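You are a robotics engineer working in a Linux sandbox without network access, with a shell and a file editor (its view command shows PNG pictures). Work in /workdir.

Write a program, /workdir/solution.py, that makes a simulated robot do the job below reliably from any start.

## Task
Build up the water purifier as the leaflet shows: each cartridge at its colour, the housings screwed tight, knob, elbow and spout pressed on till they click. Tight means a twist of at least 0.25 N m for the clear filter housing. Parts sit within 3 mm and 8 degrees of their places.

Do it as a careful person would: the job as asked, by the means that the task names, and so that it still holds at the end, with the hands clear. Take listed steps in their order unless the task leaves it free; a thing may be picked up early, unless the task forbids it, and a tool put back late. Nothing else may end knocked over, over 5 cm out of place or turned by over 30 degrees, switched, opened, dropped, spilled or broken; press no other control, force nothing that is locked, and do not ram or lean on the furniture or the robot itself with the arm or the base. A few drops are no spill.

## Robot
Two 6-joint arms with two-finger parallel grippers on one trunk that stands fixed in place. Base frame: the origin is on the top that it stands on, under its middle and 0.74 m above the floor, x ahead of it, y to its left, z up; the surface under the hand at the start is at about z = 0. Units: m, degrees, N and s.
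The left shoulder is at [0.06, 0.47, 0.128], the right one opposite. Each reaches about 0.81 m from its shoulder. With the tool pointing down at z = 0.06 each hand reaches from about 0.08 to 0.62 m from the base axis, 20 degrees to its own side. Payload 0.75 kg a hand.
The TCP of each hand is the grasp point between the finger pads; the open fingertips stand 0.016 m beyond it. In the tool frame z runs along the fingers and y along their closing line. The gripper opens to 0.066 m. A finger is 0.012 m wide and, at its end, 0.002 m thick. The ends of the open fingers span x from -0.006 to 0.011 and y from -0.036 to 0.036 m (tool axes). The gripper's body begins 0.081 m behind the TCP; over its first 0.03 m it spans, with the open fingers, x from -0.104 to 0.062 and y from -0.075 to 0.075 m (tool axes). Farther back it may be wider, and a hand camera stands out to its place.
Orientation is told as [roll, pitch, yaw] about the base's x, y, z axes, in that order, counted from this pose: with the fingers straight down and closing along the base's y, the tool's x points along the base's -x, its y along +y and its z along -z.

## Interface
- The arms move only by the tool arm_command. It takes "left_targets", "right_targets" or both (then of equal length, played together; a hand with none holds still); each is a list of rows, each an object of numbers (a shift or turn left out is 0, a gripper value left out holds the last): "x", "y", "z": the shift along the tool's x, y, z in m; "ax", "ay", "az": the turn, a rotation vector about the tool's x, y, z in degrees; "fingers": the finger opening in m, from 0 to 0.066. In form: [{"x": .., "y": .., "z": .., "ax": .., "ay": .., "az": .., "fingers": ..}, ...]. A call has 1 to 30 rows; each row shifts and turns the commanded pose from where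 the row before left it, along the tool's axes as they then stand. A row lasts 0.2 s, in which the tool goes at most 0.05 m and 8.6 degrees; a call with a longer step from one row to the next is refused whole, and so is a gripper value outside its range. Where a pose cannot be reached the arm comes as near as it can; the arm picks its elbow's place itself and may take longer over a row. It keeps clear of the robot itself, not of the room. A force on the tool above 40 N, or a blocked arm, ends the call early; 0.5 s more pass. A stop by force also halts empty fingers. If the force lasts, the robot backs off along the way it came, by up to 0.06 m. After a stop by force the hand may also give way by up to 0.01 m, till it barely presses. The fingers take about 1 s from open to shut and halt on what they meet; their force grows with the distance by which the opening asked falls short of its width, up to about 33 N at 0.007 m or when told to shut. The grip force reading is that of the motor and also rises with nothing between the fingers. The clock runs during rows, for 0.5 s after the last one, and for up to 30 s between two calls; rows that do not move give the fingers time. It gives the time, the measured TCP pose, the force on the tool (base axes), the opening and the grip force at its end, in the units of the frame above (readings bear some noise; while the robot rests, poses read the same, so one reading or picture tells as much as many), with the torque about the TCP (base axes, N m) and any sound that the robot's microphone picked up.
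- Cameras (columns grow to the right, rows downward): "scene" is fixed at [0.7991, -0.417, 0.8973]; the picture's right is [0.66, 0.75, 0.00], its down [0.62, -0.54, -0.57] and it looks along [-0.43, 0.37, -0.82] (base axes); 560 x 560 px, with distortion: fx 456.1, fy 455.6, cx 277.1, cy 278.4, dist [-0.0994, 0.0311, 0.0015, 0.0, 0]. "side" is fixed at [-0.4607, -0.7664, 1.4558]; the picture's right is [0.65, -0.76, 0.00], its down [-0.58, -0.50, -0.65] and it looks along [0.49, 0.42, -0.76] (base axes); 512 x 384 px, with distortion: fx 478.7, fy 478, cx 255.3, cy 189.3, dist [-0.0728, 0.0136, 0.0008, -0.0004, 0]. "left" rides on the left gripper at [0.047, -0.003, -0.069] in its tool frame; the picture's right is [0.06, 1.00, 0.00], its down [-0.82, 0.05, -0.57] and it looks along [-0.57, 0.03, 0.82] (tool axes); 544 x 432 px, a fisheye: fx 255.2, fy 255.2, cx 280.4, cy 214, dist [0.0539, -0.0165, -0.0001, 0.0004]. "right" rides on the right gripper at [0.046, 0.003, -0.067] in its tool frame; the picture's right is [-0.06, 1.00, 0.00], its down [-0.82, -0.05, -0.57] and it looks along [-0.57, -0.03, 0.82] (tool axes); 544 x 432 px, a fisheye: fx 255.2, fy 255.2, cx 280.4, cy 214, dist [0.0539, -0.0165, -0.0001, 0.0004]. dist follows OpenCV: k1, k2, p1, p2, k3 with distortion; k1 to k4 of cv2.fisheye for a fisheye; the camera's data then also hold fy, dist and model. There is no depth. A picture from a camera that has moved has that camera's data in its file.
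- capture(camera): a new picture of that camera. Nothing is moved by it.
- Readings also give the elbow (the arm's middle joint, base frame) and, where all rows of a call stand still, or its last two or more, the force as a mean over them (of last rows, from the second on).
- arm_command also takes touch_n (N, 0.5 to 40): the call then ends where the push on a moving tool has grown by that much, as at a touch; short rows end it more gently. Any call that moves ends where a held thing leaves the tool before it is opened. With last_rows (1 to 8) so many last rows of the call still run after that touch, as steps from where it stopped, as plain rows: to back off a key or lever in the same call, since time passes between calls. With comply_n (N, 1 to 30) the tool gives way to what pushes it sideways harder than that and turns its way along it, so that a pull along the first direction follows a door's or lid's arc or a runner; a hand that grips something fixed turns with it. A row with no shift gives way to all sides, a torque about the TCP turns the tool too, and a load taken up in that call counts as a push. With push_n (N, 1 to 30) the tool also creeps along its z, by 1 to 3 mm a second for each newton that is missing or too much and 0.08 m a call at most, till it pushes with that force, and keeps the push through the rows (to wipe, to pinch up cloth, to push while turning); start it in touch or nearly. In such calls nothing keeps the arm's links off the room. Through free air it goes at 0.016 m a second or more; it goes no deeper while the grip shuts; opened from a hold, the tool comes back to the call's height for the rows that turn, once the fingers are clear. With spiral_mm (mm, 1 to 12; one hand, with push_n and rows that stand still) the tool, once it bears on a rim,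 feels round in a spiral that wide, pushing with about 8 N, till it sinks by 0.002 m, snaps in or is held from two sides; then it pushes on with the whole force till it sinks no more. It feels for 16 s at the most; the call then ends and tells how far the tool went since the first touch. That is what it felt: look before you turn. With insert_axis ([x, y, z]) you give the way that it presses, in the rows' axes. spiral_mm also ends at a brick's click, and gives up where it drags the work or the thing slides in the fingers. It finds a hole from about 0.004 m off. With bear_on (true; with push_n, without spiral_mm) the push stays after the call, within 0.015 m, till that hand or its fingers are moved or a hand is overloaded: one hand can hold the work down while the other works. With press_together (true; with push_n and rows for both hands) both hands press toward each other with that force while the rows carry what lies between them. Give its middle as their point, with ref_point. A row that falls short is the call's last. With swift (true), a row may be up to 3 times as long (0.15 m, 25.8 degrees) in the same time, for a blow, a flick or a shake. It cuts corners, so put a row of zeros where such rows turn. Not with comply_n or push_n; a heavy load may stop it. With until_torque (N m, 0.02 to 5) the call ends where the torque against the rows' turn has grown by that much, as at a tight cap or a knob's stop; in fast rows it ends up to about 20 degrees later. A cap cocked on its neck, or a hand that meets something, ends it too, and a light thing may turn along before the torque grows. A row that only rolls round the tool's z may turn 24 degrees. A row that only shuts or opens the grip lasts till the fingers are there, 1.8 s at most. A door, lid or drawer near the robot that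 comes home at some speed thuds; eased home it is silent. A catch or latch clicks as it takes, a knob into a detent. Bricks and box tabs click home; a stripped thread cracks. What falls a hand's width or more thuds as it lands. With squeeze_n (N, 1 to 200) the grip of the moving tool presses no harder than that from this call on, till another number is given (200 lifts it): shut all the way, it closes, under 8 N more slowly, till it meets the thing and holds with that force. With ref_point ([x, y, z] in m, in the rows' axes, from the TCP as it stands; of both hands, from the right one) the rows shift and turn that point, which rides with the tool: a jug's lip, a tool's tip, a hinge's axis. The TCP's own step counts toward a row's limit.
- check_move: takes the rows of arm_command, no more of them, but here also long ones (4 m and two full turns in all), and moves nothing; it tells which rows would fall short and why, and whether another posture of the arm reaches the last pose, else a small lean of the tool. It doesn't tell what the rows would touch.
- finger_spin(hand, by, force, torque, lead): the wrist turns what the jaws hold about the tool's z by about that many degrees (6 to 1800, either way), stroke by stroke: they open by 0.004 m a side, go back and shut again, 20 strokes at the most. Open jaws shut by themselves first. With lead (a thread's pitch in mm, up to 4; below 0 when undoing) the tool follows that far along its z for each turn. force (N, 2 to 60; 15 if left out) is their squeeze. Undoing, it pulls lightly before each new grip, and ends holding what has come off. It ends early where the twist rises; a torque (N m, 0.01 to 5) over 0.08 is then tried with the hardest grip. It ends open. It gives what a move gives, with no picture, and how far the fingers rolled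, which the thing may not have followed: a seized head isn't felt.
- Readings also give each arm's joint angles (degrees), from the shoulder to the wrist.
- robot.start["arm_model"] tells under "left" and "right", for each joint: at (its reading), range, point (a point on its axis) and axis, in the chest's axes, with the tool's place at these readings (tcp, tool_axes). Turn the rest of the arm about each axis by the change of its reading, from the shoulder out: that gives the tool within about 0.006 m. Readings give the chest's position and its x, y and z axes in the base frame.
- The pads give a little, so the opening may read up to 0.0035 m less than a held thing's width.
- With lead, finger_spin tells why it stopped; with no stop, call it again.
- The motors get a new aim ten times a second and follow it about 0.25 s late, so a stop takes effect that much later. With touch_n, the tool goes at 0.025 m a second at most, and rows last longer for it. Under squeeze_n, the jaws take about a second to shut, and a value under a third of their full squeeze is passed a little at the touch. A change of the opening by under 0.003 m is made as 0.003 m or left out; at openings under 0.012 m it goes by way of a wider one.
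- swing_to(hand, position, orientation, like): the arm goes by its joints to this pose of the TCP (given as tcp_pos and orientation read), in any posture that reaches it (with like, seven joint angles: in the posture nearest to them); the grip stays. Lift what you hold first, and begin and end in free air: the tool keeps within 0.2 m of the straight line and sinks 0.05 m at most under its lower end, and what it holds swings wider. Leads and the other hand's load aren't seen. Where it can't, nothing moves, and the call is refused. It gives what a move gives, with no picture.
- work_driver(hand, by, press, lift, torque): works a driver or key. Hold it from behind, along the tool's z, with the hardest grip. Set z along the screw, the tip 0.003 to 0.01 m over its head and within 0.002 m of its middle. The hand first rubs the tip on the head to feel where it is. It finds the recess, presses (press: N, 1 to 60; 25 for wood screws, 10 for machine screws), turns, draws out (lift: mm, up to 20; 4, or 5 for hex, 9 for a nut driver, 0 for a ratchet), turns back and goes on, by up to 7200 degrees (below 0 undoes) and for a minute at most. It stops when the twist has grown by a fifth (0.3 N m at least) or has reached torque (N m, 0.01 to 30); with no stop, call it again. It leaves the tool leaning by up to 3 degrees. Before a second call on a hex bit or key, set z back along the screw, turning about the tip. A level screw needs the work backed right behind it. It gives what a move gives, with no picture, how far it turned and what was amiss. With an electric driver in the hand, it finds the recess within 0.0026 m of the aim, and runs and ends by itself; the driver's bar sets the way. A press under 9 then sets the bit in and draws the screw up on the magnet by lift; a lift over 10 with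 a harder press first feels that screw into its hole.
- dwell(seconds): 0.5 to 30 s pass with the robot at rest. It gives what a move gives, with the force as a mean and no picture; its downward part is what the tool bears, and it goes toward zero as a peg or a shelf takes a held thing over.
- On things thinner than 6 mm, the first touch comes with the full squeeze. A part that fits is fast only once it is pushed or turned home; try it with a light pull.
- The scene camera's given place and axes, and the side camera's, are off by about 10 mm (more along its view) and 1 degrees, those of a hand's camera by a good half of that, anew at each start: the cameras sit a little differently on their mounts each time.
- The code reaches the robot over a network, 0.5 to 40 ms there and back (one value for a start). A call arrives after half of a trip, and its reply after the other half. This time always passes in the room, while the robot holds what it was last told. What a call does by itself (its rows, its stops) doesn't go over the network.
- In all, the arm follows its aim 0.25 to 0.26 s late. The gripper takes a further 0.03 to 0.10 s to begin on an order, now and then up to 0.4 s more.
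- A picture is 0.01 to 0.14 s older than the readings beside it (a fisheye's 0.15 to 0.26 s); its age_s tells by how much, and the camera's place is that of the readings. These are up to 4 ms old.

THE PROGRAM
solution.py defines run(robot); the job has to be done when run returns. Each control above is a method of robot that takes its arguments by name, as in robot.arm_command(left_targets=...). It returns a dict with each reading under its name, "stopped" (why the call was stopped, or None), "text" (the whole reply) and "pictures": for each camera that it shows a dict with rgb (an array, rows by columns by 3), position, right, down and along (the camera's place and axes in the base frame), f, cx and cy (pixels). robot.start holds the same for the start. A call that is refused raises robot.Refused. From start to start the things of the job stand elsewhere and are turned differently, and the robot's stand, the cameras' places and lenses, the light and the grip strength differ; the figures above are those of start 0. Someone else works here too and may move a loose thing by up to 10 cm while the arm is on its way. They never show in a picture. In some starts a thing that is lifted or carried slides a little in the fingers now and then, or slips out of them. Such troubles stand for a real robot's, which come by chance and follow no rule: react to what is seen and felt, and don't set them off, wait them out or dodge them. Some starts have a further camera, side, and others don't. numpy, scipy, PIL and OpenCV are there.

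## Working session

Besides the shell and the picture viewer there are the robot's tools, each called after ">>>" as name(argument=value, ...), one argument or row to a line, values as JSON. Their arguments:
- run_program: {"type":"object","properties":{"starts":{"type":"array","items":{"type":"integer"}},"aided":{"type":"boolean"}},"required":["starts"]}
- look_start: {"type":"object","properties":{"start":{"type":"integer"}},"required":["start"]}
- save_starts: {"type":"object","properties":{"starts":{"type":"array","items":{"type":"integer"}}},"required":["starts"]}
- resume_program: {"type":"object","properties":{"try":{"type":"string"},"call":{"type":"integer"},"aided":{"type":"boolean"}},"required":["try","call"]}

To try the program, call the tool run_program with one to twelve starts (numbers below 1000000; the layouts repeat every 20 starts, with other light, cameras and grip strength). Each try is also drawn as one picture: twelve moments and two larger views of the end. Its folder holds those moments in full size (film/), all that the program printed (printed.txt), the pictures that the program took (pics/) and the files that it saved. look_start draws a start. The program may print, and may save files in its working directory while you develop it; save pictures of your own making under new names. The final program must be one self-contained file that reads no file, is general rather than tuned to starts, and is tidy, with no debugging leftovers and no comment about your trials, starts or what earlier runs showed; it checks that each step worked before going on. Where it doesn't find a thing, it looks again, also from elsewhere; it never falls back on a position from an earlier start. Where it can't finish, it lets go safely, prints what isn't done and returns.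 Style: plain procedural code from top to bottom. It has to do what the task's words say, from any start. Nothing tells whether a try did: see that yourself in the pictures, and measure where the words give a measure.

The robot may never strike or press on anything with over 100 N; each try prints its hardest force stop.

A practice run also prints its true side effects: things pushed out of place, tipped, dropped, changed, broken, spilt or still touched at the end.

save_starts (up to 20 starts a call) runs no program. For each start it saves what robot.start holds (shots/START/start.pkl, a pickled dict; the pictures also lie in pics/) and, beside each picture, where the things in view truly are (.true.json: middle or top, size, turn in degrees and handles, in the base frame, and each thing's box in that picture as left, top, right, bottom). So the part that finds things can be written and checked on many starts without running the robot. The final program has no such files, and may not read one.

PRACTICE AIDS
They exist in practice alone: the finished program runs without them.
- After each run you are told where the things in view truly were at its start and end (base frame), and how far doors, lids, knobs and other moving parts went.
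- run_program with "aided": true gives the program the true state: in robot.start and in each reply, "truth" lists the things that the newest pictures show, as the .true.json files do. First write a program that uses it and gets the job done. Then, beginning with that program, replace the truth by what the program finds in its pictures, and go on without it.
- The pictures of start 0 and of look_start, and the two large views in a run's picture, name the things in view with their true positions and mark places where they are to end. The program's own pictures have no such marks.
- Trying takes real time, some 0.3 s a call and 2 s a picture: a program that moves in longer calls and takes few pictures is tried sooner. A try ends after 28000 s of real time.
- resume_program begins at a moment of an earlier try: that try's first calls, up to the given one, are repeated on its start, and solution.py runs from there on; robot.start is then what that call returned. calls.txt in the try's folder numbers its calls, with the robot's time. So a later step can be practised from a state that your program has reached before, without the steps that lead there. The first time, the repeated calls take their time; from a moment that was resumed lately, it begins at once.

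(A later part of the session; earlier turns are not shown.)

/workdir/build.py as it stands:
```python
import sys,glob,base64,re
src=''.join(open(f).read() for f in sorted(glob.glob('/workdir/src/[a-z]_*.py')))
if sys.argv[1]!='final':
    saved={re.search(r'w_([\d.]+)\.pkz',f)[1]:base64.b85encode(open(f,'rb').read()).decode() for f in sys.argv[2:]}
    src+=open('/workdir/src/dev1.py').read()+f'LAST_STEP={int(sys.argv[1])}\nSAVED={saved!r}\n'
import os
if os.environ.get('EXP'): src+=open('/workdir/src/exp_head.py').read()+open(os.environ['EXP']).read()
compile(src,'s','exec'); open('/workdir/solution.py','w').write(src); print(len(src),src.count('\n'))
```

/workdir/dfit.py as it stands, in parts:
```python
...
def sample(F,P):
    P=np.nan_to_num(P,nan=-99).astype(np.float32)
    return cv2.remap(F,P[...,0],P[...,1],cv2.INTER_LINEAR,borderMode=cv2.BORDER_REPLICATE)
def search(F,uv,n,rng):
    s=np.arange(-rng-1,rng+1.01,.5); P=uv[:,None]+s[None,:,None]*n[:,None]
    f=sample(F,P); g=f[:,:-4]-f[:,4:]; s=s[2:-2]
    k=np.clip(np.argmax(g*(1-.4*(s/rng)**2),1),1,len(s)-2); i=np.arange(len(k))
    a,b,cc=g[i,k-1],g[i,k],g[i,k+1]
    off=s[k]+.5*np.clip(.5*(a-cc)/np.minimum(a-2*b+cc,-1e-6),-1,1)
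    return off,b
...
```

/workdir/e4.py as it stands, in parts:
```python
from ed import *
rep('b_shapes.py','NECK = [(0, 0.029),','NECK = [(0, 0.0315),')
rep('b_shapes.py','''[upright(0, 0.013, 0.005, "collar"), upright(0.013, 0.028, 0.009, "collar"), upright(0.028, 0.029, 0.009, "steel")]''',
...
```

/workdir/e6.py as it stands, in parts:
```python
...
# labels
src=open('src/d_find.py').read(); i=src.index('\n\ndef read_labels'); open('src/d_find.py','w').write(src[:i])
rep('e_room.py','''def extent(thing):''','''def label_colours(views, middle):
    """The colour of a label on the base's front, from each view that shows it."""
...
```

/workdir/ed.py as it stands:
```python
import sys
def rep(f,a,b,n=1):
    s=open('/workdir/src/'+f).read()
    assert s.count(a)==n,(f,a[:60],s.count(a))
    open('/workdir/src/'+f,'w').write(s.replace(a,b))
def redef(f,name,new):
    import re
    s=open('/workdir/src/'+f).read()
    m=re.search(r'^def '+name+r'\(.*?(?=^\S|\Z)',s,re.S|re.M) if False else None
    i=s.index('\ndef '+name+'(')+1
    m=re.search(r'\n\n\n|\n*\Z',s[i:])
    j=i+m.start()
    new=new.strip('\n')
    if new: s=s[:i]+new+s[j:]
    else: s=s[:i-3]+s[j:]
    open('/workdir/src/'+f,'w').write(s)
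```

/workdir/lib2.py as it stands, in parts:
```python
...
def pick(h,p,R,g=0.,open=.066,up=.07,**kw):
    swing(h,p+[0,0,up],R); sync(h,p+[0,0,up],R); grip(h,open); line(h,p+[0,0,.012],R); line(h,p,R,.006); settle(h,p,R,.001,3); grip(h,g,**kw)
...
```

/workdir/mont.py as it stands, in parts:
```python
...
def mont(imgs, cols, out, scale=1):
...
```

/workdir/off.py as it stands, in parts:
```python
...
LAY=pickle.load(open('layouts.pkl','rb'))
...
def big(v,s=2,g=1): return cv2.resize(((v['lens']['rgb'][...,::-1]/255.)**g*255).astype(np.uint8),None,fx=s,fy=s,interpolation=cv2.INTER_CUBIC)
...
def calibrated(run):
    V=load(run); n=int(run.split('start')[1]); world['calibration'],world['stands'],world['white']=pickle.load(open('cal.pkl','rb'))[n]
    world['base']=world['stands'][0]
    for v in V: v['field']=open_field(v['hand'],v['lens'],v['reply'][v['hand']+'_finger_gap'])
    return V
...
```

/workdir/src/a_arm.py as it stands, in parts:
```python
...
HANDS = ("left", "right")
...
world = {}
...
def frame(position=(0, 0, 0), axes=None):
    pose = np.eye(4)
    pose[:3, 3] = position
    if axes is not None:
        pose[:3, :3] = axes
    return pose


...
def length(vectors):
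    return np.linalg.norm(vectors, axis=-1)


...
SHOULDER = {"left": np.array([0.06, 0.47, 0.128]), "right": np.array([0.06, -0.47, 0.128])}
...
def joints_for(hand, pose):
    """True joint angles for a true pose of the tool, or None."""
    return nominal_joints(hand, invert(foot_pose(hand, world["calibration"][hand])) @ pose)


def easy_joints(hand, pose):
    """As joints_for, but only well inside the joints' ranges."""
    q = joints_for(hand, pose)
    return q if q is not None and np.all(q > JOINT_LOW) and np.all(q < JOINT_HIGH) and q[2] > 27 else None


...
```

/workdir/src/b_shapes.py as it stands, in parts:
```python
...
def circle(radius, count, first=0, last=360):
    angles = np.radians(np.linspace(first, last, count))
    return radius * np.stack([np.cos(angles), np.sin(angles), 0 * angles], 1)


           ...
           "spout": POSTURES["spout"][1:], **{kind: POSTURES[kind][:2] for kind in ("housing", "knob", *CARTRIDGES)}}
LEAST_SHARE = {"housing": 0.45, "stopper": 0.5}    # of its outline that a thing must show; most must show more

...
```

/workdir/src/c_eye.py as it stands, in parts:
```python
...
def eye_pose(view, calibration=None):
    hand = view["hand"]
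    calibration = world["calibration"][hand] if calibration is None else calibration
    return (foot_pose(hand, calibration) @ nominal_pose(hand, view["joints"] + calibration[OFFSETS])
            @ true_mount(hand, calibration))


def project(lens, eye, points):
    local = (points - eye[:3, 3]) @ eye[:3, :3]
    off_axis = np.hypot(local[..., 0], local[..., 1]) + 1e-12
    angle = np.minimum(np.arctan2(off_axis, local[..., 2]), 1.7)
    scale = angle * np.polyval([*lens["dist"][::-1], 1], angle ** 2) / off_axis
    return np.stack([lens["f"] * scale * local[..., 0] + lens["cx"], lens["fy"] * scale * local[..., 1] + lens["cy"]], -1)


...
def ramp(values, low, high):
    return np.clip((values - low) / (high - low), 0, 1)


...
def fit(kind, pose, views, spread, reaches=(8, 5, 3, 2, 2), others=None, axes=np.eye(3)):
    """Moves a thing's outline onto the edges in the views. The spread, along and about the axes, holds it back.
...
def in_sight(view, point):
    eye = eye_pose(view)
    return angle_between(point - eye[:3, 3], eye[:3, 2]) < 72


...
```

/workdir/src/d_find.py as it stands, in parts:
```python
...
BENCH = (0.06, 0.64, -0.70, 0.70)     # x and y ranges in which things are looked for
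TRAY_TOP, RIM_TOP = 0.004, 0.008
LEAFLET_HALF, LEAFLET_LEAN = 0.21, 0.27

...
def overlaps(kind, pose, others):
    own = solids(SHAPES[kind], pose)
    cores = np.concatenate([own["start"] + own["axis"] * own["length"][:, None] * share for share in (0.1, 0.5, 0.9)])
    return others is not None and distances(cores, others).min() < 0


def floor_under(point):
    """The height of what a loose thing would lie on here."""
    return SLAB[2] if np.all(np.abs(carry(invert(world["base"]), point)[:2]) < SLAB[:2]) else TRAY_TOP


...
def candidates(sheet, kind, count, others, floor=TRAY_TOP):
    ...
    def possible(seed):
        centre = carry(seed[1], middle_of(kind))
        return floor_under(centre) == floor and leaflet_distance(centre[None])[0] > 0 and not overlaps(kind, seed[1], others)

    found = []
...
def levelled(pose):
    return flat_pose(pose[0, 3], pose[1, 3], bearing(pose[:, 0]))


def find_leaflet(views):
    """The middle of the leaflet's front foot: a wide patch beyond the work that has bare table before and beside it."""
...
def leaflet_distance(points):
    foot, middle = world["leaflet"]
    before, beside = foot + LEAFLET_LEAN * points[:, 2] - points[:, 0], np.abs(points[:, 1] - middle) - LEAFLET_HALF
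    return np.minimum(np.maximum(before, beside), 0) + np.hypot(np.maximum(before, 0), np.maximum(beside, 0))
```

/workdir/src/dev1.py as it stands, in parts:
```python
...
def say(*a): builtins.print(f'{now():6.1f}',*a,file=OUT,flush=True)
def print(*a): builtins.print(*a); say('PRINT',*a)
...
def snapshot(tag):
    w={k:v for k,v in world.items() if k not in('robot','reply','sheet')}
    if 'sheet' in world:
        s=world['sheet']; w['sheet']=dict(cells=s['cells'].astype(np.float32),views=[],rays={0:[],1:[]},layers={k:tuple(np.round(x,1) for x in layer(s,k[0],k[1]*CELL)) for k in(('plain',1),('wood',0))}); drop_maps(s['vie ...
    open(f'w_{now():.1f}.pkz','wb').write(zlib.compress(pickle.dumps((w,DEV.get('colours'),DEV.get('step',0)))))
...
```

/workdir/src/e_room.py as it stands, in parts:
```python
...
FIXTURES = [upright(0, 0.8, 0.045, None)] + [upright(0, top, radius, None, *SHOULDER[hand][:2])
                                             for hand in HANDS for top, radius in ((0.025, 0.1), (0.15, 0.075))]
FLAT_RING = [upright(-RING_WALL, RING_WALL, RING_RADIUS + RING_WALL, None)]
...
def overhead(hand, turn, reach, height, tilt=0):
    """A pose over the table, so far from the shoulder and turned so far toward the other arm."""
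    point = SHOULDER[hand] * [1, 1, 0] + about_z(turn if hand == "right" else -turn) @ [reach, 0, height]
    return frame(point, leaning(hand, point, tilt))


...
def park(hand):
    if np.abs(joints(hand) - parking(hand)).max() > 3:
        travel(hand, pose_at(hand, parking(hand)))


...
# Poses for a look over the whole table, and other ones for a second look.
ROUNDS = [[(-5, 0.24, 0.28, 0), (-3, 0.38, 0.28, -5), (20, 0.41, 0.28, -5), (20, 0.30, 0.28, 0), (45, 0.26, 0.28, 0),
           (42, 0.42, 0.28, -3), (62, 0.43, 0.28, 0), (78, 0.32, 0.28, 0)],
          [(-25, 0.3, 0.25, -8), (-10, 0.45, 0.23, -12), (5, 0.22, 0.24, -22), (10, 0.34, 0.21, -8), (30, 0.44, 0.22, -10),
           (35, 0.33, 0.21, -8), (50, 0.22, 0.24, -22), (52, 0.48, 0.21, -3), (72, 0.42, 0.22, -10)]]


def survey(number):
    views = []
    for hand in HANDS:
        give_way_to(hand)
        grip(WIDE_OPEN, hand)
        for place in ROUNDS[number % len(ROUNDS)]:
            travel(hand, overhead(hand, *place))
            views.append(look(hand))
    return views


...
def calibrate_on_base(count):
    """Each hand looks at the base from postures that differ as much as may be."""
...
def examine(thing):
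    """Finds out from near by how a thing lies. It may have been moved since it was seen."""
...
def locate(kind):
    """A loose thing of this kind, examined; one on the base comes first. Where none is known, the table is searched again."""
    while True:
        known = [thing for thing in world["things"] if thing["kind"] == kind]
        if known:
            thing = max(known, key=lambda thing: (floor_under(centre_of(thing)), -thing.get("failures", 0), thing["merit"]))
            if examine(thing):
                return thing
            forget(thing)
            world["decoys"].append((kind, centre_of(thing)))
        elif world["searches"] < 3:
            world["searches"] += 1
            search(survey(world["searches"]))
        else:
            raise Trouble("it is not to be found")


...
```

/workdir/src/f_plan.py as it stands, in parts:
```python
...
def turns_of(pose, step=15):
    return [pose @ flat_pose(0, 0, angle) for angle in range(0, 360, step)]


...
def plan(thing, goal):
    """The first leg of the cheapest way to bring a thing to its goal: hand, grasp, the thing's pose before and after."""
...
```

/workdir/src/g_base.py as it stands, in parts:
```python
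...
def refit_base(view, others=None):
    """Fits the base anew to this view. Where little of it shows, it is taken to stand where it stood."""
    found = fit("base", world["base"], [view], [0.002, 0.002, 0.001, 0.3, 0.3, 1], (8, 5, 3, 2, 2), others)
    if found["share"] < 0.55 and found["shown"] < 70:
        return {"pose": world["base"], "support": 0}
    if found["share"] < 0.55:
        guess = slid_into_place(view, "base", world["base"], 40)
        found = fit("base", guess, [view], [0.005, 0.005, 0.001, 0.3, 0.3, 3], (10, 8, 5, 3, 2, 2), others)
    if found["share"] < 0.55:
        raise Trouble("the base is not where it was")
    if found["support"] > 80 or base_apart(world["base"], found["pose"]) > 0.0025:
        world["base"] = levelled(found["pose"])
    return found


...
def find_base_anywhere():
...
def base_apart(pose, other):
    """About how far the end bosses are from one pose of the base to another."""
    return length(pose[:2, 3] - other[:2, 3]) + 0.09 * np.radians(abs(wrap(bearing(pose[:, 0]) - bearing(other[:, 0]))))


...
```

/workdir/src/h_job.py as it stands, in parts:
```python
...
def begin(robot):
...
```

```bash
cd /workdir && sed -n 1,60p runs/039_start74/out.txt | cut -c1-220; sed -n 240,262p runs/039_start74/out.txt | cut -c1-220; echo; sed -n 252,282p runs/039_start75/out.txt | cut -c1-220; echo; sed -n 110,135p runs/039_start73/out.txt | cut -c1-220
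```

```text
 113.6 calibrated 20 rms 0.72 base [406.9  69.5] -88.9 | true [404.  72.] -88
 113.6 search #0 hous0:0.40@[ 481. -140.] hous0:0.38@[ 480. -316.] hous1:0.35@[ 458. -216.] blac0:0.52@[461. 266.] oran0:0.47@[509. 477.] whit0:0.26@[525. 390.] ring0:0.92@[314. 296.] ring0:0.91@[315. 383.] ring0:0.89@[3
 113.6 places [230.  60.   0.] [250.  -0.] -5
 113.6 drag plan 20 20
 138.6   base #36 (0.92, 149) 162 d [-0.1 -0.6 -0.7] -0.1
 158.3   ! arm_command stopped in row 4 (left hand): the held thing left the tool; the commanded pose is now the measured one 
 163.4 PRINT moving the base: stopped in row 4 (left hand): the held thing left the tool; the commanded pose is now the measured one
 168.1   base #37 (0.97, 177) 182 d [  0.8 -12.5   0.1] -1.3
 168.1 seek base [234.2  21.3] -4.7 | true [233.  22.] -4
 168.1 drag plan 2 2
 176.6   base #38 (0.99, 86) 87 d [ 0.9  0.1 -0.1] 0.2
 189.4 dragged base [250.5  -0.2] -6.6 | true [248.   3.] -7
 194.4   base #39 (0.97, 175) 180 d [ 0.1  1.8 -0.3] -0.9
 194.4 seek base [250.6   1.7] -7.5 | true [248.   3.] -7
 227.4 calibrated 28 rms 0.80 base [250.7   1.9] -7.5 | true [248.   3.] -7
 271.1 search #48 hous0:0.43@[ 481. -140.] hous0:0.37@[ 480. -316.] hous1:0.34@[ 458. -216.] blac0:0.53@[461. 266.] oran0:0.49@[509. 477.] whit0:0.30@[526. 390.] ring0:0.92@[314. 295.] ring0:0.91@[315. 383.] ring0:0.90@[
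 271.1 labels ['white', 'black', 'orange']
 271.1 ===== sealing ring 1 cpu 42 calls 186 pics 64
 293.9  examine #64 True ring [314.6 295.8  13.7] y90 t1 | err [ 2.  -0.1  0.7] y-90.0 t0 share 1.00 True 
 293.9  plan left cost 3.6 final True tilts 1 10 point [  0. -26.   0.]
 304.2  picked #66 ('ring', 0.97, 32) ring [314.3 296.1  47.8] y-90 t1 | err [ 2.6 -0.8 -0.2] y-87.0 t1 g 0.004
 309.0   load #67 [(0.9, 18)] d [ 0.2  0.1 -0.5] [-1.7 -0.6 -0. ]
 309.0   base #67 (0.95, 38) 40 d [ 0.6  0.  -0.1] 0.1
 311.9   load #68 [(0.95, 19)] d [ 0.   0.1 -0.1] [ 0.4  1.7 -0. ]
 311.9   base #68 (0.75, 21) 28 d [ 0.7  0.1 -0.5] 0.1
 311.9  lined up onbase [-85.2  29.6  67.3] t10.6 | true [-85.3  29.8  68. ] y-57 t12 z[0.059, 0.076]
 319.2  released onbase [-87.2  27.5  45.3] t9.8 | true [-88.   27.5  32. ] y-56 t0 z[0.03, 0.035]
 320.2   base #69 (0.9, 28) 31 d [-0.3  0.5 -0.8] 0.0
 320.2   sits True [ 0.2 -1.1  1. ] 0
 320.2  CONFIRMED True ('ring', 1.0, 17) onbase [-88.   28.   32.2] t0.0 | true [-88.   27.5  32. ] y-56 t0 z[0.03, 0.035]
 320.2 ===== sealing ring 2 cpu 44 calls 214 pics 70
 327.9  examine #70 True ring [315.6 383.7  14.4] y89 t1 | err [ 3.  -0.3  1.4] y-90.0 t0 share 1.00 True 
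 327.9  plan left cost 3.6 final True tilts 1 10 point [  0. -26.   0.]
 336.3  picked #72 ('ring', 0.94, 30) ring [316.5 382.7  44.6] y-91 t1 | err [ 2.8 -1.2  1.6] y-90.0 t0 g 0.004
 341.6   load #73 [(0.95, 19)] d [ 0.4 -0.   0.5] [-0.8 -0.5  0. ]
 341.6   base #73 (0.84, 74) 88 d [ 0.7  0.2 -0.3] -0.1
 345.1   load #74 [(1.0, 20)] d [-0.1 -0.1  0.5] [-1.1  1.1 -0. ]
 345.1   base #74 (0.77, 58) 75 d [ 0.9  0.2 -0.5] -0.1
 345.1  lined up onbase [ 3.1 29.6 67.7] t8.8 | true [ 3.4 29.6 68. ] y-60 t10 z[0.06, 0.075]
 351.7  released onbase [ 1.1 27.4 43.7] t9.8 | true [-0.4 28.2 32. ] y-61 t0 z[0.03, 0.035]
 352.7   base #75 (0.78, 57) 73 d [ 0.4  0.3 -1.2] 0.1
 352.7   sits True [-0.6 -0.5  1.1] 1
 352.7  CONFIRMED True ('ring', 1.0, 21) onbase [ 0.  28.  32.2] t0.0 | true [-0.4 28.2 32. ] y-61 t0 z[0.03, 0.035]
 352.7 ===== sealing ring 3 cpu 45 calls 243 pics 76
 360.6  examine #76 True ring [316.3 471.9  14.1] y90 t1 | err [ 3.7 -0.   1.1] y-90.0 t0 share 1.00 True 
 360.6  plan left cost 3.7 final True tilts 1 10 point [  0. -26.   0.]
 372.1  picked #78 ('ring', 1.0, 32) ring [319.  471.1  46.6] y-91 t1 | err [4.3 0.2 3.6] y-107.0 t5 g 0.0023
 378.1   load #79 [(0.7, 14)] d [0.4 0.9 1.3] [-2.8 -2.6  0. ]
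 378.1   base #79 (0.81, 25) 31 d [ 0.3  0.7 -0.6] -0.5
 381.6   load #80 [(0.89, 17)] d [-0.1  0.2  0.3] [-1.6 -0.9 -0. ]
 381.6   base #80 (0.76, 28) 37 d [ 0.8  0.5 -0.8] -0.2
 384.4  lined up onbase [85.  27.1 65.7] t9.8 | true [85.3 27.6 64. ] y104 t11 z[0.055, 0.073]
 388.8   ! arm_command stopped in row 1 (left hand): the held thing left the tool; the commanded pose is now the measured one 
 391.1  released onbase [88.5 27.4 46.9] t10.0 | true [89.2 28.1 32. ] y104 t0 z[0.03, 0.035]
 392.1   base #81 (0.88, 43) 49 d [ 0.4  0.6 -1.3] -0.1
 392.1   sits True [ 0.7 -0.3  1.5] 1
 392.1  CONFIRMED True ('ring', 1.0, 21) onbase [88.  28.  32.2] t0.0 | true [89.2 28.1 32. ] y104 t0 z[0.03, 0.035]
 392.1 ===== cartridge 1 cpu 46 calls 278 pics 82
 402.6  examine #82 True white [526.6 390.1  46. ] y0 t0 | err [ 2.9 -1.8 -1. ] y-152.0 t0 share 0.92  
 402.6  plan left cost 0.3 final True tilts 0 0 point [ 0.  0. 62.]
1106.3   twist 59.9 z131.8 F[3.1, -3.1, 1.3] T[-0.16, -0.05, -0.04] g0.0545 [0.034, 0.148]
1107.0   twist 59.9 z131.8 F[2.2, -4.4, 1.9] T[0.09, 0.17, 0.08] g0.0545 [0.034, 0.148]
1107.7   twist 59.9 z131.8 F[-0.8, 0.1, -1.0] T[-0.06, 0.04, 0.26] g0.0545 [0.034, 0.148]
1108.4   twist 59.9 z131.8 F[2.2, -4.5, 1.6] T[0.16, 0.22, 0.38] g0.0545 [0.034, 0.148]
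1109.1   twist 60.0 z131.8 F[-4.1, 3.6, -1.9] T[-0.13, -0.03, 0.6] g0.0545 [0.034, 0.148]
1109.1   stroke True 2 60.0 z131.8 F[-4.1, 3.6, -1.9] T[-0.13, -0.03, 0.6] g0.0545 [0.034, 0.148]
1113.2  screwed onbase [88. 28. 91.] t0.0 | true [87.4 26.8 91. ] y-89 t0 z[0.034, 0.148] base [250.4   1.8] -7.4 | true [249.   3.] -7
1114.2   base #138 (0.9, 60) 67 d [ 0.3  0.1 -0.6] 0.1
1114.2   sits True [ 0.8 -0.1  0.7] 1
1114.2  CONFIRMED True ('housing', 0.47, 51) onbase [88. 28. 91.] t0.0 | true [87.4 26.8 91. ] y-89 t0 z[0.034, 0.148]
1114.2 ===== knob cpu 60 calls 802 pics 139
1121.2  examine #139 False knob [476.4 244.7  12.6] y-0 t0 | err [305.  630.    2.6] y55.0 t0 share 0.58  [('knob', 0.03, 2), ('knob', 0.26, 18), ('knob', 0.14, 11), ('knob', 0.12, 9), ('knob', 0.1, 4)]
1169.2 search #141 elbo2:0.73@[ 384. -296.] spou0:0.33@[ 358. -158.] knob0:0.13@[ 77. 556.]
1187.7  examine #159 False knob [ 77.3 556.   13.5] y0 t0 | err [-94.1 941.3   3.5] y55.0 t0 share 0.22  [('knob', 0.07, 5), ('knob', 0.15, 12), ('knob', 0.19, 5), ('knob', 0.15, 12), ('knob', 0.0, 0)]
1230.4 search #161 elbo2:0.75@[ 384. -296.] spou0:0.26@[ 358. -158.] knob1:0.17@[316. -85.]
1243.2   holders []
1243.2  examine #177 True knob [323.3 -82.7  16.9] y88 t87 | err [151.9 302.5   6.9] y55.0 t0 share 0.69  
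1243.2 PRINT knob: no hand can take it as it lies
1253.7   base #179 (0.8, 99) 124 d [ 0.3  0.5 -0.1] -0.1
1253.7 seek base [250.6   2.2] -7.5 | true [249.   3.] -7
1262.2   holders []
1262.2  examine #180 True knob [322.9 -82.7  16.3] y89 t85 | err [151.2 302.    6.3] y55.0 t0 share 0.69  
1262.2 PRINT knob: no hand can take it as it lies

1209.6   sits True [-0.1 -1.4 -1.4] 2
1209.6  CONFIRMED True ('housing', 0.54, 60) onbase [88. 28. 91.] t0.0 | true [87.1 28.8 91. ] y-65 t0 z[0.034, 0.148]
1209.6 ===== knob cpu 71 calls 848 pics 159
1218.5   holders [[434.0, 170.0, 11.0], [332.0, -351.0, 11.0]]
1218.5  examine #159 True knob [ 291.9 -405.2   12.3] y-0 t0 | err [ 2.4  0.5 -1.7] y158.0 t0 share 0.98  
1218.5  plan right cost 1.1 final True tilts 15 15 point [ 0.  0. 15.]
1223.5 PRINT knob: it is no longer where it was seen
1230.8   base #162 (0.83, 96) 116 d [-0.   1.7 -1.1] 0.6
1230.8 seek base [251.5   5.9] -6.4 | true [257.   7.] -7
1239.4  examine #163 False knob [ 291.9 -405.2   12.3] y-0 t0 | err [ 63.4 -79.2  -1.7] y158.0 t0 share 0.98  [('knob', 0.0, 0), ('knob', 0.53, 9), ('knob', 0.43, 9), ('knob', 0.29, 19), ('knob', 0.36, 25)]
1291.2 search #165 elbo2:0.74@[ 340. -307.] spou0:0.26@[ 305. -250.] knob0:0.63@[ 230. -328.]
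1305.3   holders [[331.0, -352.0, 12.0]]
1305.3  examine #183 True knob [ 230.7 -327.    12.3] y0 t0 | err [ 2.2 -1.  -1.7] y158.0 t0 share 0.96  
1305.3  plan right cost 1.3 final True tilts 15 15 point [ 0.  0. 15.]
1318.6  picked #185 ('knob', 1.0, 32) knob [ 234.1 -325.9   44.3] y105 t1 | err [ 1.6 -0.9 -0.7] y158.0 t0 g 0.0276
1323.7   load #186 [(1.0, 21), (1.0, 21), (0.61, 14)] d [-1.   0.3  0.4] [ 0.1 -0.8  0. ]
1323.7   base #186 (0.69, 52) 75 d [ 0.  -0.8 -0.4] -0.4
1329.1   load #187 [(1.0, 21), (0.95, 21), (0.54, 13)] d [-0.1  0.   0.3] [ 0.1 -0.2  0. ]
1329.1   base #187 (0.66, 44) 67 d [ 0.3 -0.7 -0.6] -0.5
1331.4  lined up onbase [ -0.5 -44.4  62.5] t0.4 | true [ -1.8 -42.5  63. ] y-172 t1 z[0.053, 0.073]
1338.2  lowered onbase [  1.2 -45.3  45. ] t0.4 | true [  0.4 -44.3  46. ] y-172 t1 z[0.036, 0.056] F[1.7, 2.2, 4.2] T[-0.26, 0.11, 0.13] g0.0276
1339.5   bear 7 [ 1.4 -0.6 -0.1] F[1.6, 5.7, 7.7] T[0.06, 0.18, -0.03] g0.0276 [0.035, 0.054]
1342.7  released onbase [  1.1 -45.3  44. ] t1.1 | true [  0.4 -44.3  45. ] y-171 t0 z[0.035, 0.054]
1343.7   base #188 (0.73, 53) 73 d [ 0.2 -0.5 -0.8] -0.3
1343.7   sits True [ 1.1 -0.6  1.1] 1
1343.7  placed True ('knob', 1.0, 32) onbase [  0.  -44.   44.5] t0.0 | true [  0.4 -44.3  45. ] y-171 t0 z[0.035, 0.054]
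1349.8   bear 7 [-0.2 -0.2  1.4] F[-1.4, -2.1, 8.6] T[0.3, -0.01, -0.02] g0.0069 [0.035, 0.054]
1350.8   bear 13 [-0.3 -0.3  1.2] F[-1.8, -3.6, 15.3] T[0.34, -0.06, -0.03] g0.0069 [0.035, 0.054]
1351.7   bear 18 [-0.4 -0.3  1.1] F[1.0, 3.1, 20.6] T[0.02, 0.07, 0.0] g0.0069 [0.035, 0.054]
1352.6   ! arm_command  snap
1352.6   bear 24 [-0.5  0.   0.1] F[4.2, 12.0, 28.0] T[-0.24, 0.19, 0.03] g0.0069 [0.034, 0.053]

 528.5  pushed onbase [-88.   28.  130.3] t0.0 | true [-87.7  27.5 130. ] y-169 t0 z[0.121, 0.139]
 529.5   base #103 (1.0, 37) 37 d [ 0.8 -0.4 -0.4] -0.3
 529.5   sits True [ 1.4 -0.5  0.3] 0
 529.5  CONFIRMED True ('stopper', 0.83, 19) onbase [-88.   28.  130.3] t0.0 | true [-87.7  27.5 130. ] y-169 t0 z[0.121, 0.139]
 529.5 ===== stopper 2 cpu 51 calls 406 pics 104
 536.9  examine #104 True stopper [441.3 363.5  12.3] y-0 t1 | err [-0.7  1.2 -0.7] y1.0 t0 share 0.94  
 536.9  plan left cost 5.8 final True tilts 31 30 point [ 0.   0.  13.5]
 547.0 PRINT stopper 2: it is not between the fingers as it should be
 550.4  released onbase [164.  377.   12.2] t1.6 | true [100.9 338.1  13. ] y119 t0 z[0.004, 0.022]
 555.8   base #107 (1.0, 68) 68 d [ 0.8 -0.8 -0.7] -0.1
 555.8 seek base [250.   -0.7] -4.2 | true [250.  -4.] -5
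 564.2  examine #108 True stopper [379.4 327.6  12.6] y-0 t3 | err [-0.6  0.3 -0.4] y114.0 t0 share 0.96  
 564.2  plan left cost 7.0 final True tilts 32 30 point [ 0.   0.  13.5]
 577.8  picked #110 ('stopper', 1.0, 28) stopper [379.1 329.1  42.7] y-135 t3 | err [ 0.2  0.8 -0.3] y114.0 t0 g 0.0304
 582.6   load #111 [(1.0, 16), (1.0, 17), (0.47, 9)] d [0.1 0.3 1.1] [ 0.  -0.2  0. ]
 582.6   base #111 (0.9, 62) 69 d [ 0.5 -0.3 -0.3] -0.2
 587.8   load #112 [(1.0, 16), (0.5, 9), (0.42, 8)] d [ 0.6 -0.  -2.7] [-0.   0.4 -0. ]
 587.8   base #112 (0.88, 59) 67 d [ 0.3 -0.1 -0.1] -0.1
 590.0  lined up onbase [  0.7  27.4 144.2] t0.4 | true [ -2.4  26.9 142. ] y70 t3 z[0.132, 0.152]
 591.1  lowered onbase [  1.   27.6 136.9] t0.5 | true [ -1.4  27.  135. ] y70 t3 z[0.125, 0.145] F[8.5, -12.9, 7.1] T[0.2, 0.18, -0.15] g0.0304
 592.6   bear 7 [ 0.8 -0.2  1.1] F[4.0, -10.3, 18.7] T[-0.05, 0.37, -0.09] g0.0304 [0.124, 0.145]
 593.9   bear 13 [ 1.9 -0.7  0.9] F[1.7, -9.7, 26.4] T[-0.1, 0.52, -0.12] g0.0304 [0.123, 0.146]
 597.1  released onbase [  1.2  27.2 136.4] t4.0 | true [ -1.4  28.  135. ] y68 t6 z[0.123, 0.146]
 603.6   bear 7 [1.  0.4 3.3] F[-0.1, -1.3, 8.1] T[-0.21, -0.27, 0.01] g0.007 [0.124, 0.143]
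 604.7   bear 13 [1.3 0.8 1.7] F[-1.5, 5.8, 12.6] T[-0.21, -0.1, 0.04] g0.007 [0.122, 0.141]
 605.6   bear 18 [1.9 0.7 0.4] F[0.4, 1.0, 21.3] T[-0.09, 0.03, -0.04] g0.007 [0.121, 0.139]
```

```bash
cd /workdir && cat t14.py; ls runs | tr '\n' ' '; cat mont.py | head -20
```

```text
from off import *
from t10 import NAME,ALL,truths
for n in (ALL if sys.argv[1]=='all' else map(int,sys.argv[1].split(','))):
    V=load(f'runs/021_start{n}'); S=[v for v in V if v['tag']=='survey']; b=LAY[n%20][0]; t=time.process_time()
    B=find_base(S); line=f"{n} base {(B[:2,3]-b['centre'][:2])*1000} {wrap(bearing(B[:,0])-b['yaw']):.0f} {time.process_time()-t:.0f}s"
    V=calibrated(f'runs/021_start{n}'); S=[v for v in V if v['tag']=='survey']
    world['leaflet']=find_leaflet(S); line+=f" leaf {world['leaflet']} {read_labels(V)}"
    world.update(decoys=[],begun=None,clutter=np.zeros((0,3)),bumps=[],wanted=dict(ring=3,stopper=3,housing=3,white=1,black=1,orange=1,knob=1,elbow=1,spout=1,holder=1)); t=time.process_time()
    search(S)
    for c in world['things']:
        d=min([length(c['pivot']-p)*1000 for p in truths(n,c['kind'])] or [0])
        if d>6 or c['merit']<.15: line+=f" {c['kind']}{c['rank']}:{c['merit']*100:.0f}!{d:.0f}"
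    print(line,len(world['things']),f'{time.process_time()-t:.0f}s',flush=True)
    pickle.dump({k:world[k] for k in('things','leaflet','base','calibration','mount','wanted')},open(f'tmp/w{n}.pkl','wb'))
002_start10 003_start10 004_start10 005_start15 005_start23 005_start3 006_start3 007_start3 008_start3 009_start3 010_start3 011_start3 012_start15 012_start28 012_start3 013_start3 014_start3 015_start3 016_start3 017_start3 018_start15 018_start3 019_start3 020_start43 021_start40 021_start45 021_start46 021_start47 021_start48 021_start49 021_start51 021_start54 021_start55 021_start56 021_start58 021_start59 022_start40 022_start45 022_start48 022_start55 023_start45 024_start45 025_start45 026_start45 027_start45 028_start45 029_start45 030_start45 031_start60 031_start61 031_start62 031_start63 031_start64 031_start66 031_start67 031_start68 032_start63 033_start63 034_start63 035_start65 035_start69 035_start70 035_start71 036_start70 037_start70 038_start70 039_start72 039_start73 039_start74 039_start75 039_start76 import sys, cv2, numpy as np
def mont(imgs, cols, out, scale=1):
    ims=[cv2.imread(i) if isinstance(i,str) else i for i in imgs]
    if scale!=1: ims=[cv2.resize(i,None,fx=scale,fy=scale,interpolation=cv2.INTER_CUBIC if scale>1 else cv2.INTER_AREA) for i in ims]
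    h=max(i.shape[0] for i in ims); w=max(i.shape[1] for i in ims)
    rows=(len(ims)+cols-1)//cols
    M=np.zeros((rows*h,cols*w,3),np.uint8)
    for k,i in enumerate(ims):
        M[k//cols*h:k//cols*h+i.shape[0],k%cols*w:k%cols*w+i.shape[1]]=i
    cv2.imwrite(out,M)
if __name__=='__main__':
    mont(sys.argv[4:],int(sys.argv[2]),sys.argv[1],float(sys.argv[3]))
```

```bash
cd /workdir && cat > t58.py <<'E'
from off import *
V=calibrated('runs/021_start54'); S=[v for v in V if v['tag']=='survey' and v['hand']=='right']
p=np.array([0.17,-0.384,0.01])
ims=[]
for v in S:
    im=big(v,1); uv=project(v['lens'],eye_pose(v),p); cv2.circle(im,(int(uv[0]),int(uv[1])),22,(0,0,255),1); ims.append(im)
    print(eye_pose(v)[:3,3],uv,in_sight(v,p),sample(v['field'],uv[None,None]))
mont(ims[:8],4,'m.png')
E
python3 t58.py
```

```text
[ 0.251 -0.478  0.346] [344.197 -10.55 ] True [[0.]]
[ 0.391 -0.482  0.353] [338.09  -77.046] True [[0.]]
[ 0.397 -0.342  0.354] [299.283 -81.057] True [[0.]]
[ 0.292 -0.378  0.346] [300.79  -32.769] True [[0.]]
[ 0.203 -0.318  0.347] [250.529   2.013] True [[0.]]
[ 0.33  -0.22   0.352] [257.647 -91.796] True [[0.]]
[ 0.232 -0.138  0.35 ] [ 218.39  -109.855] True [[0.]]
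[ 0.11  -0.206  0.346] [188.969 -54.991] True [[0.]]
```

View /workdir/m.png

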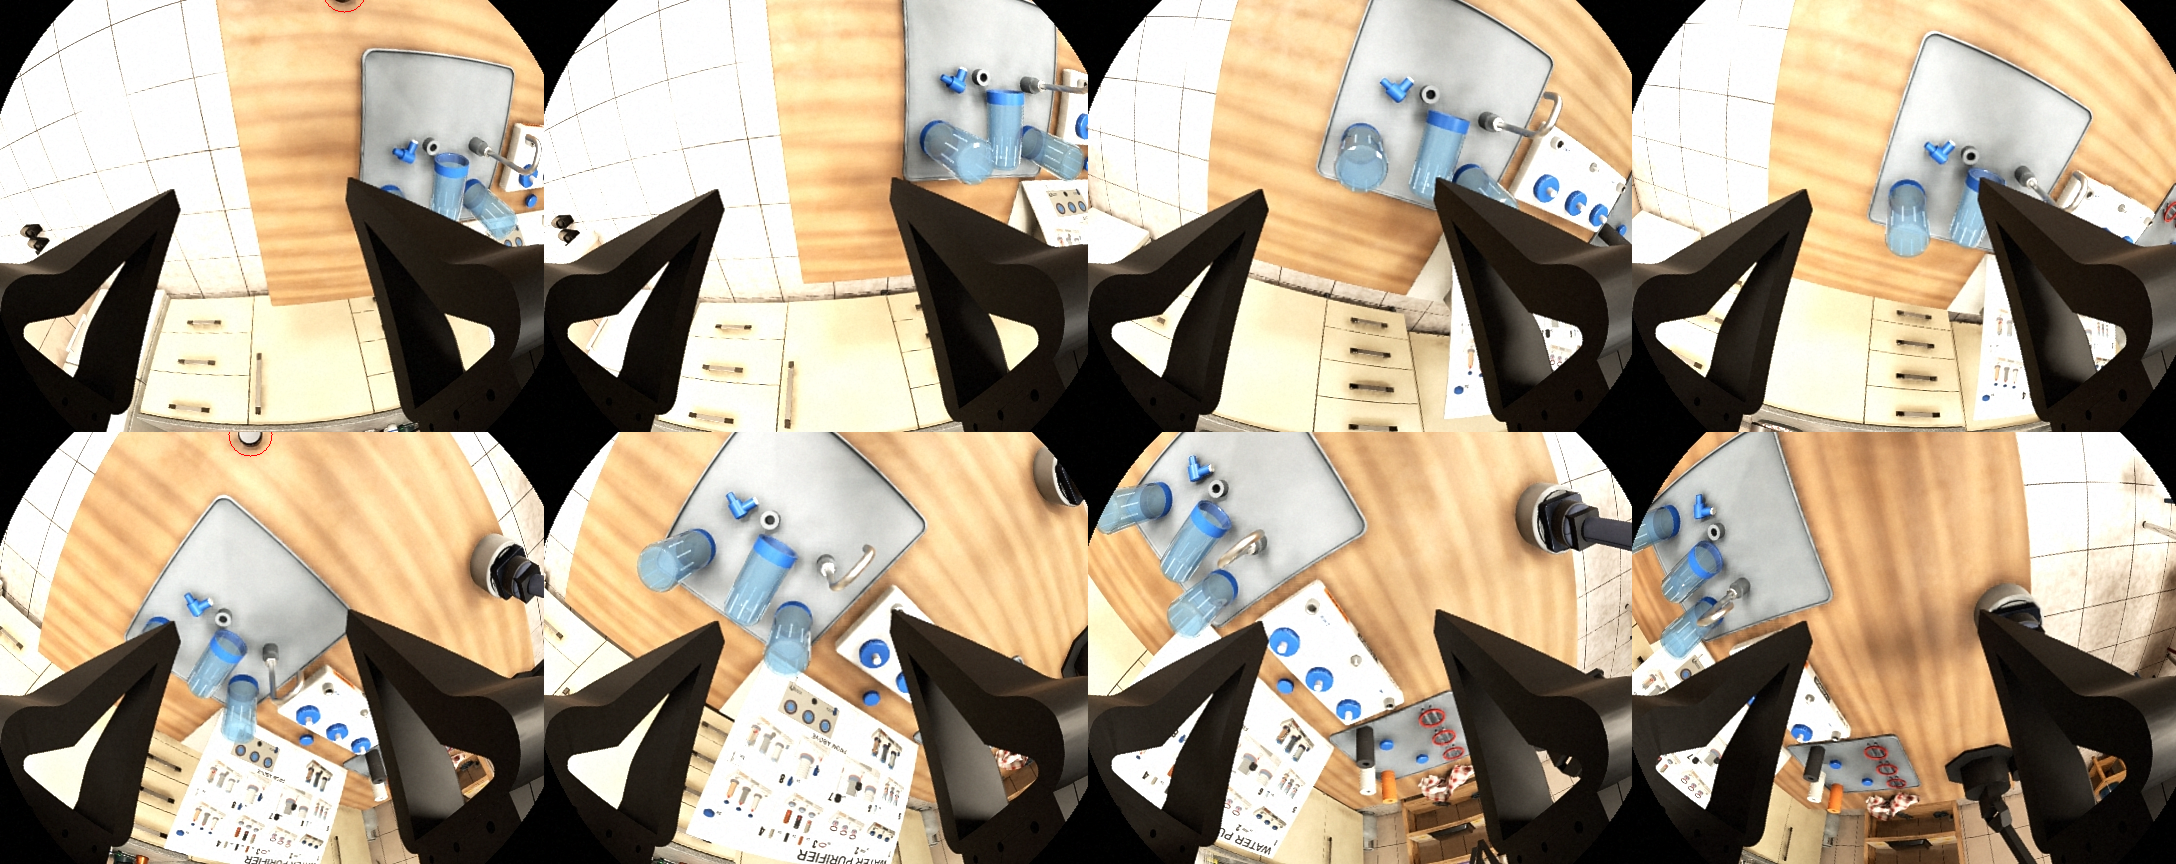

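```bash
cd /workdir && cat src/exp_head.py; cat > t59.py <<'E'
from off import *
V=calibrated('runs/021_start54'); world['calibration']={h:np.zeros(17) for h in HANDS}
ref={h:[v for v in V if v['hand']==h][0] for h in HANDS}
def cover(places):
    xs,ys=np.arange(-0.05,0.7,0.004),np.arange(-0.8,0.8,0.004); P=np.dstack([*np.meshgrid(xs,ys,indexing='ij'),np.full((len(xs),len(ys)),0.01)]); W=0
    for h in HANDS:
        for pl in places:
            q=easy_joints(h,overhead(h,*pl))
            if q is None: print('hard',pl,joints_for(h,overhead(h,*pl))); q=joints_for(h,overhead(h,*pl))
            v={**ref[h],'joints':q}; e=eye_pose(v)
            W=W+sample(v['field'],project(v['lens'],e,P))*(ramp(length(P-e[:3,3]),0.62,0.3)**2>0.25)
    im=cv2.applyColorMap(np.clip(W*42,0,255).astype(np.uint8),cv2.COLORMAP_JET)
    for h in HANDS: cv2.circle(im,(int((SHOULDER[h][1]+.8)/.004),int((SHOULDER[h][0]+.05)/.004)),25,(255,255,255),1)
    for L in LAY.values() if isinstance(LAY,dict) else LAY:
        for t in L: cv2.circle(im,(int((t['centre'][1]+.8)/.004),int((t['centre'][0]+.05)/.004)),1,(255,255,255),-1)
    return cv2.resize(im,None,fx=2,fy=2,interpolation=cv2.INTER_NEAREST)
N=[(-8,0.24,0.28,-18),(-3,0.36,0.28,-5),(20,0.41,0.28,-5),(20,0.28,0.28,-8),(50,0.24,0.28,-18),(42,0.38,0.28,-3),(62,0.43,0.28,0),(78,0.3,0.28,-8)]
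mont([cover(ROUNDS[0]),cover(ROUNDS[1]),cover(N)],2,'m.png')
E
python3 t59.py
cat > x_knob.py <<'E'
def experiment():
    world["base"], views = find_base_anywhere()
    world["leaflet"] = find_leaflet(views)
    calibrate_on_base(10)
    search(views)
    search(survey(1))
E
```

```text
def run(robot):
    DEV['truth']=robot.start.get('truth')
    w,colours,step=pickle.loads(zlib.decompress(base64.b85decode(list(SAVED.values())[0]))); world.update({'clutter':np.zeros((0,3)),'bumps':[],**w},robot=robot,reply=robot.start)
    for h in HANDS: aim_where_it_is(h)
    try: experiment()
    except Exception: say(traceback.format_exc())
    finally: pickle.dump(SHOTS,open('shots.pkl','wb'))
def st(tag,h,kind,near):
    t=truth(kind,near); B=tbase(); say(tag,'tool',carry(invert(world['base']),tool(h)[:3,3])*1e3,f'q6 {joints(h)[5]:.0f}',force(h),'| true',carry(invert(B),t['centre'])*1e3,t['yaw'],t['tilt'],t['foot_top_z'])
```

View /workdir/m.png

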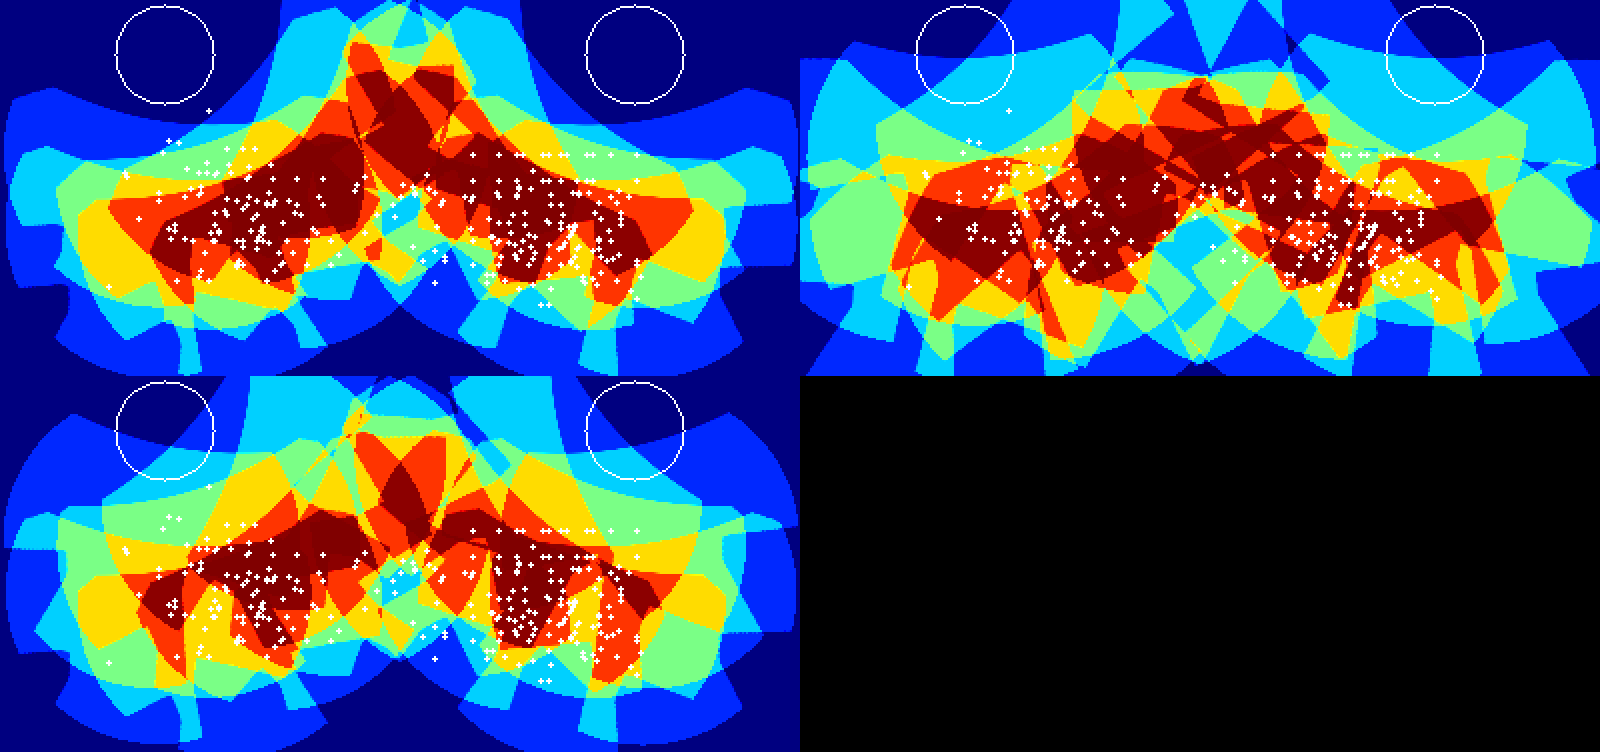

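```bash
cd /workdir && cat > e8.py <<'E'
from ed import *
rep('e_room.py','''ROUNDS = [[(-5, 0.24, 0.28, 0), (-3, 0.38, 0.28, -5), (20, 0.41, 0.28, -5), (20, 0.30, 0.28, 0), (45, 0.26, 0.28, 0),
           (42, 0.42, 0.28, -3), (62, 0.43, 0.28, 0), (78, 0.32, 0.28, 0)],''','''ROUNDS = [[(-5, 0.24, 0.28, 0), (-3, 0.38, 0.28, -5), (20, 0.41, 0.28, -5), (20, 0.30, 0.28, 0), (22, 0.23, 0.26, -22),
           (45, 0.26, 0.28, -8), (42, 0.42, 0.28, -3), (62, 0.43, 0.28, 0), (78, 0.32, 0.28, 0)],''')
rep('d_find.py','''        return floor_under(centre) == floor and leaflet_distance(centre[None])[0] > 0 and not overlaps(kind, seed[1], others)
''','''        free = leaflet_distance(centre[None])[0] > 0 and min(length(centre[:2] - at[:2]) for at in SHOULDER.values()) > FOOT_RADIUS
        return free and floor_under(centre) == floor and not overlaps(kind, seed[1], others)
''')
rep('d_find.py','''TRAY_TOP, RIM_TOP = 0.004, 0.008
''','''TRAY_TOP, RIM_TOP, FOOT_RADIUS = 0.004, 0.008, 0.1
''')
rep('e_room.py','''((0.025, 0.1), (0.15, 0.075))''','''((0.025, FOOT_RADIUS), (0.15, 0.075))''')
rep('b_shapes.py','''{"housing": 0.45, "stopper": 0.5}    # of its outline that a thing must show; most must show more''','''{"housing": 0.45, "stopper": 0.5, "knob": 0.72}    # of its outline that a thing must show, if not the usual 0.6''')
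rep('e_room.py','''            if examine(thing):
                return thing
''','''            if (thing.get("failures", 0) < 3 or world["searches"] == SEARCHES) and examine(thing):
                return thing
''')
rep('e_room.py','''world["searches"] < 3:''','''world["searches"] < SEARCHES:''')
rep('e_room.py','''Where none is known, the table is searched again."""''','''Where none is known, the table is searched again.

    A thing that has often failed may be something else, so it must be found anew."""''')
rep('e_room.py','''def survey(number):''','''def survey(number):''')
rep('e_room.py','''(72, 0.42, 0.22, -10)]]
''','''(72, 0.42, 0.22, -10)]]
SEARCHES = 3    # for each part
''')
rep('g_base.py','''    if found["support"] > 80 or base_apart(world["base"], found["pose"]) > 0.0025:
        world["base"] = levelled(found["pose"])
''','''    moved = base_apart(world["base"], found["pose"]) > 0.0025
    if moved:
        found = fit("base", levelled(found["pose"]), [view], [0.003, 0.003, 0.001, 0.3, 0.3, 1.5], (4, 3, 2, 2), others)
    if moved or found["support"] > 80:
        world["base"] = levelled(found["pose"])
''')
E
python3 e8.py
cat > x_knob.py <<'E'
def run(robot):
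    DEV['truth']=robot.start.get('truth')
    try:
        begin(robot)
        world["base"], views = find_base_anywhere()
        world["leaflet"] = find_leaflet(views)
        calibrate_on_base(10)
        search(views)
        search(survey(1))
        world.update(begun='knob',searches=0); snapshot('x')
        t=locate('knob')
        leg=plan(t,{"poses":turns_of(frame([0.245,-0.044,0.035])),"entry":0.013})
        pick(t,leg); park('right')
    except Exception: say(traceback.format_exc())
    finally: pickle.dump(SHOTS,open('shots.pkl','wb'))
E
EXP=x_knob.py python3 build.py 15
```

```text
112741 2211
```

>>> run_program(
  starts=[74],
  aided=true,
)

```text
start 74: the program ran to its end; ended at 353 s after 335 calls; force stops 0; side effects: purifier knob is still touched; picture: runs/040_start74/film.png
truly, at the start (base frame, m): purifier base middle [0.404, 0.072, 0.029], turned -88.0 degrees; red sealing ring middle [0.31, 0.473, 0.013], turned -90.0 degrees; white filter cartridge middle [0.521, 0.393, 0.047], turned -152.0 degrees; blue cartridge stopper middle [0.434, 0.329, 0.013], turned 49.0 degrees; red sealing ring middle [0.31, 0.385, 0.013], turned -90.0 degrees; black filter cartridge middle [0.457, 0.269, 0.047], turned 83.0 degrees; blue cartridge stopper middle [0.387, 0.44, 0.013], turned 71.0 degrees; red sealing ring middle [0.31, 0.297, 0.013], turned -90.0 degrees; orange filter cartridge middle [0.504, 0.48, 0.047], turned -121.0 degrees; blue cartridge stopper middle [0.514, 0.07, 0.009], turned -95.0 degrees; clear filter housing middle [0.48, -0.137, 0.061], turned -90.0 degrees; clear filter housing middle [0.457, -0.213, 0.032], turned -172.0 degrees; clear filter housing middle [0.48, -0.313, 0.061], turned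 -90.0 degrees; blue inlet elbow middle [0.386, -0.294, 0.012], turned 157.0 degrees; black flow knob middle [0.17, -0.384, 0.01], turned 55.0 degrees; swan neck spout middle [0.359, -0.155, 0.076], turned -90.0 degrees
truly, at the end (base frame, m): purifier base middle [0.404, 0.072, 0.029], turned -88.0 degrees; red sealing ring middle [0.31, 0.473, 0.013], turned -90.0 degrees; white filter cartridge middle [0.521, 0.393, 0.047], turned -152.0 degrees; blue cartridge stopper middle [0.434, 0.329, 0.013], turned 49.0 degrees; red sealing ring middle [0.31, 0.385, 0.013], turned -90.0 degrees; black filter cartridge middle [0.457, 0.269, 0.047], turned 83.0 degrees; blue cartridge stopper middle [0.387, 0.44, 0.013], turned 71.0 degrees; red sealing ring middle [0.31, 0.297, 0.013], turned -90.0 degrees; orange filter cartridge middle [0.504, 0.48, 0.047], turned -121.0 degrees; blue cartridge stopper middle [0.514, 0.07, 0.009], turned -95.0 degrees; clear filter housing middle [0.48, -0.137, 0.061], turned -90.0 degrees; clear filter housing middle [0.457, -0.213, 0.032], turned -172.0 degrees; clear filter housing middle [0.48, -0.313, 0.061], turned -90.0 degrees; blue inlet elbow middle [0.386, -0.294, 0.012], turned 157.0 degrees; black flow knob middle [0.298, -0.404, 0.269], turned 56.0 degrees; swan neck spout middle [0.359, -0.155, 0.076], turned -90.0 degrees
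```

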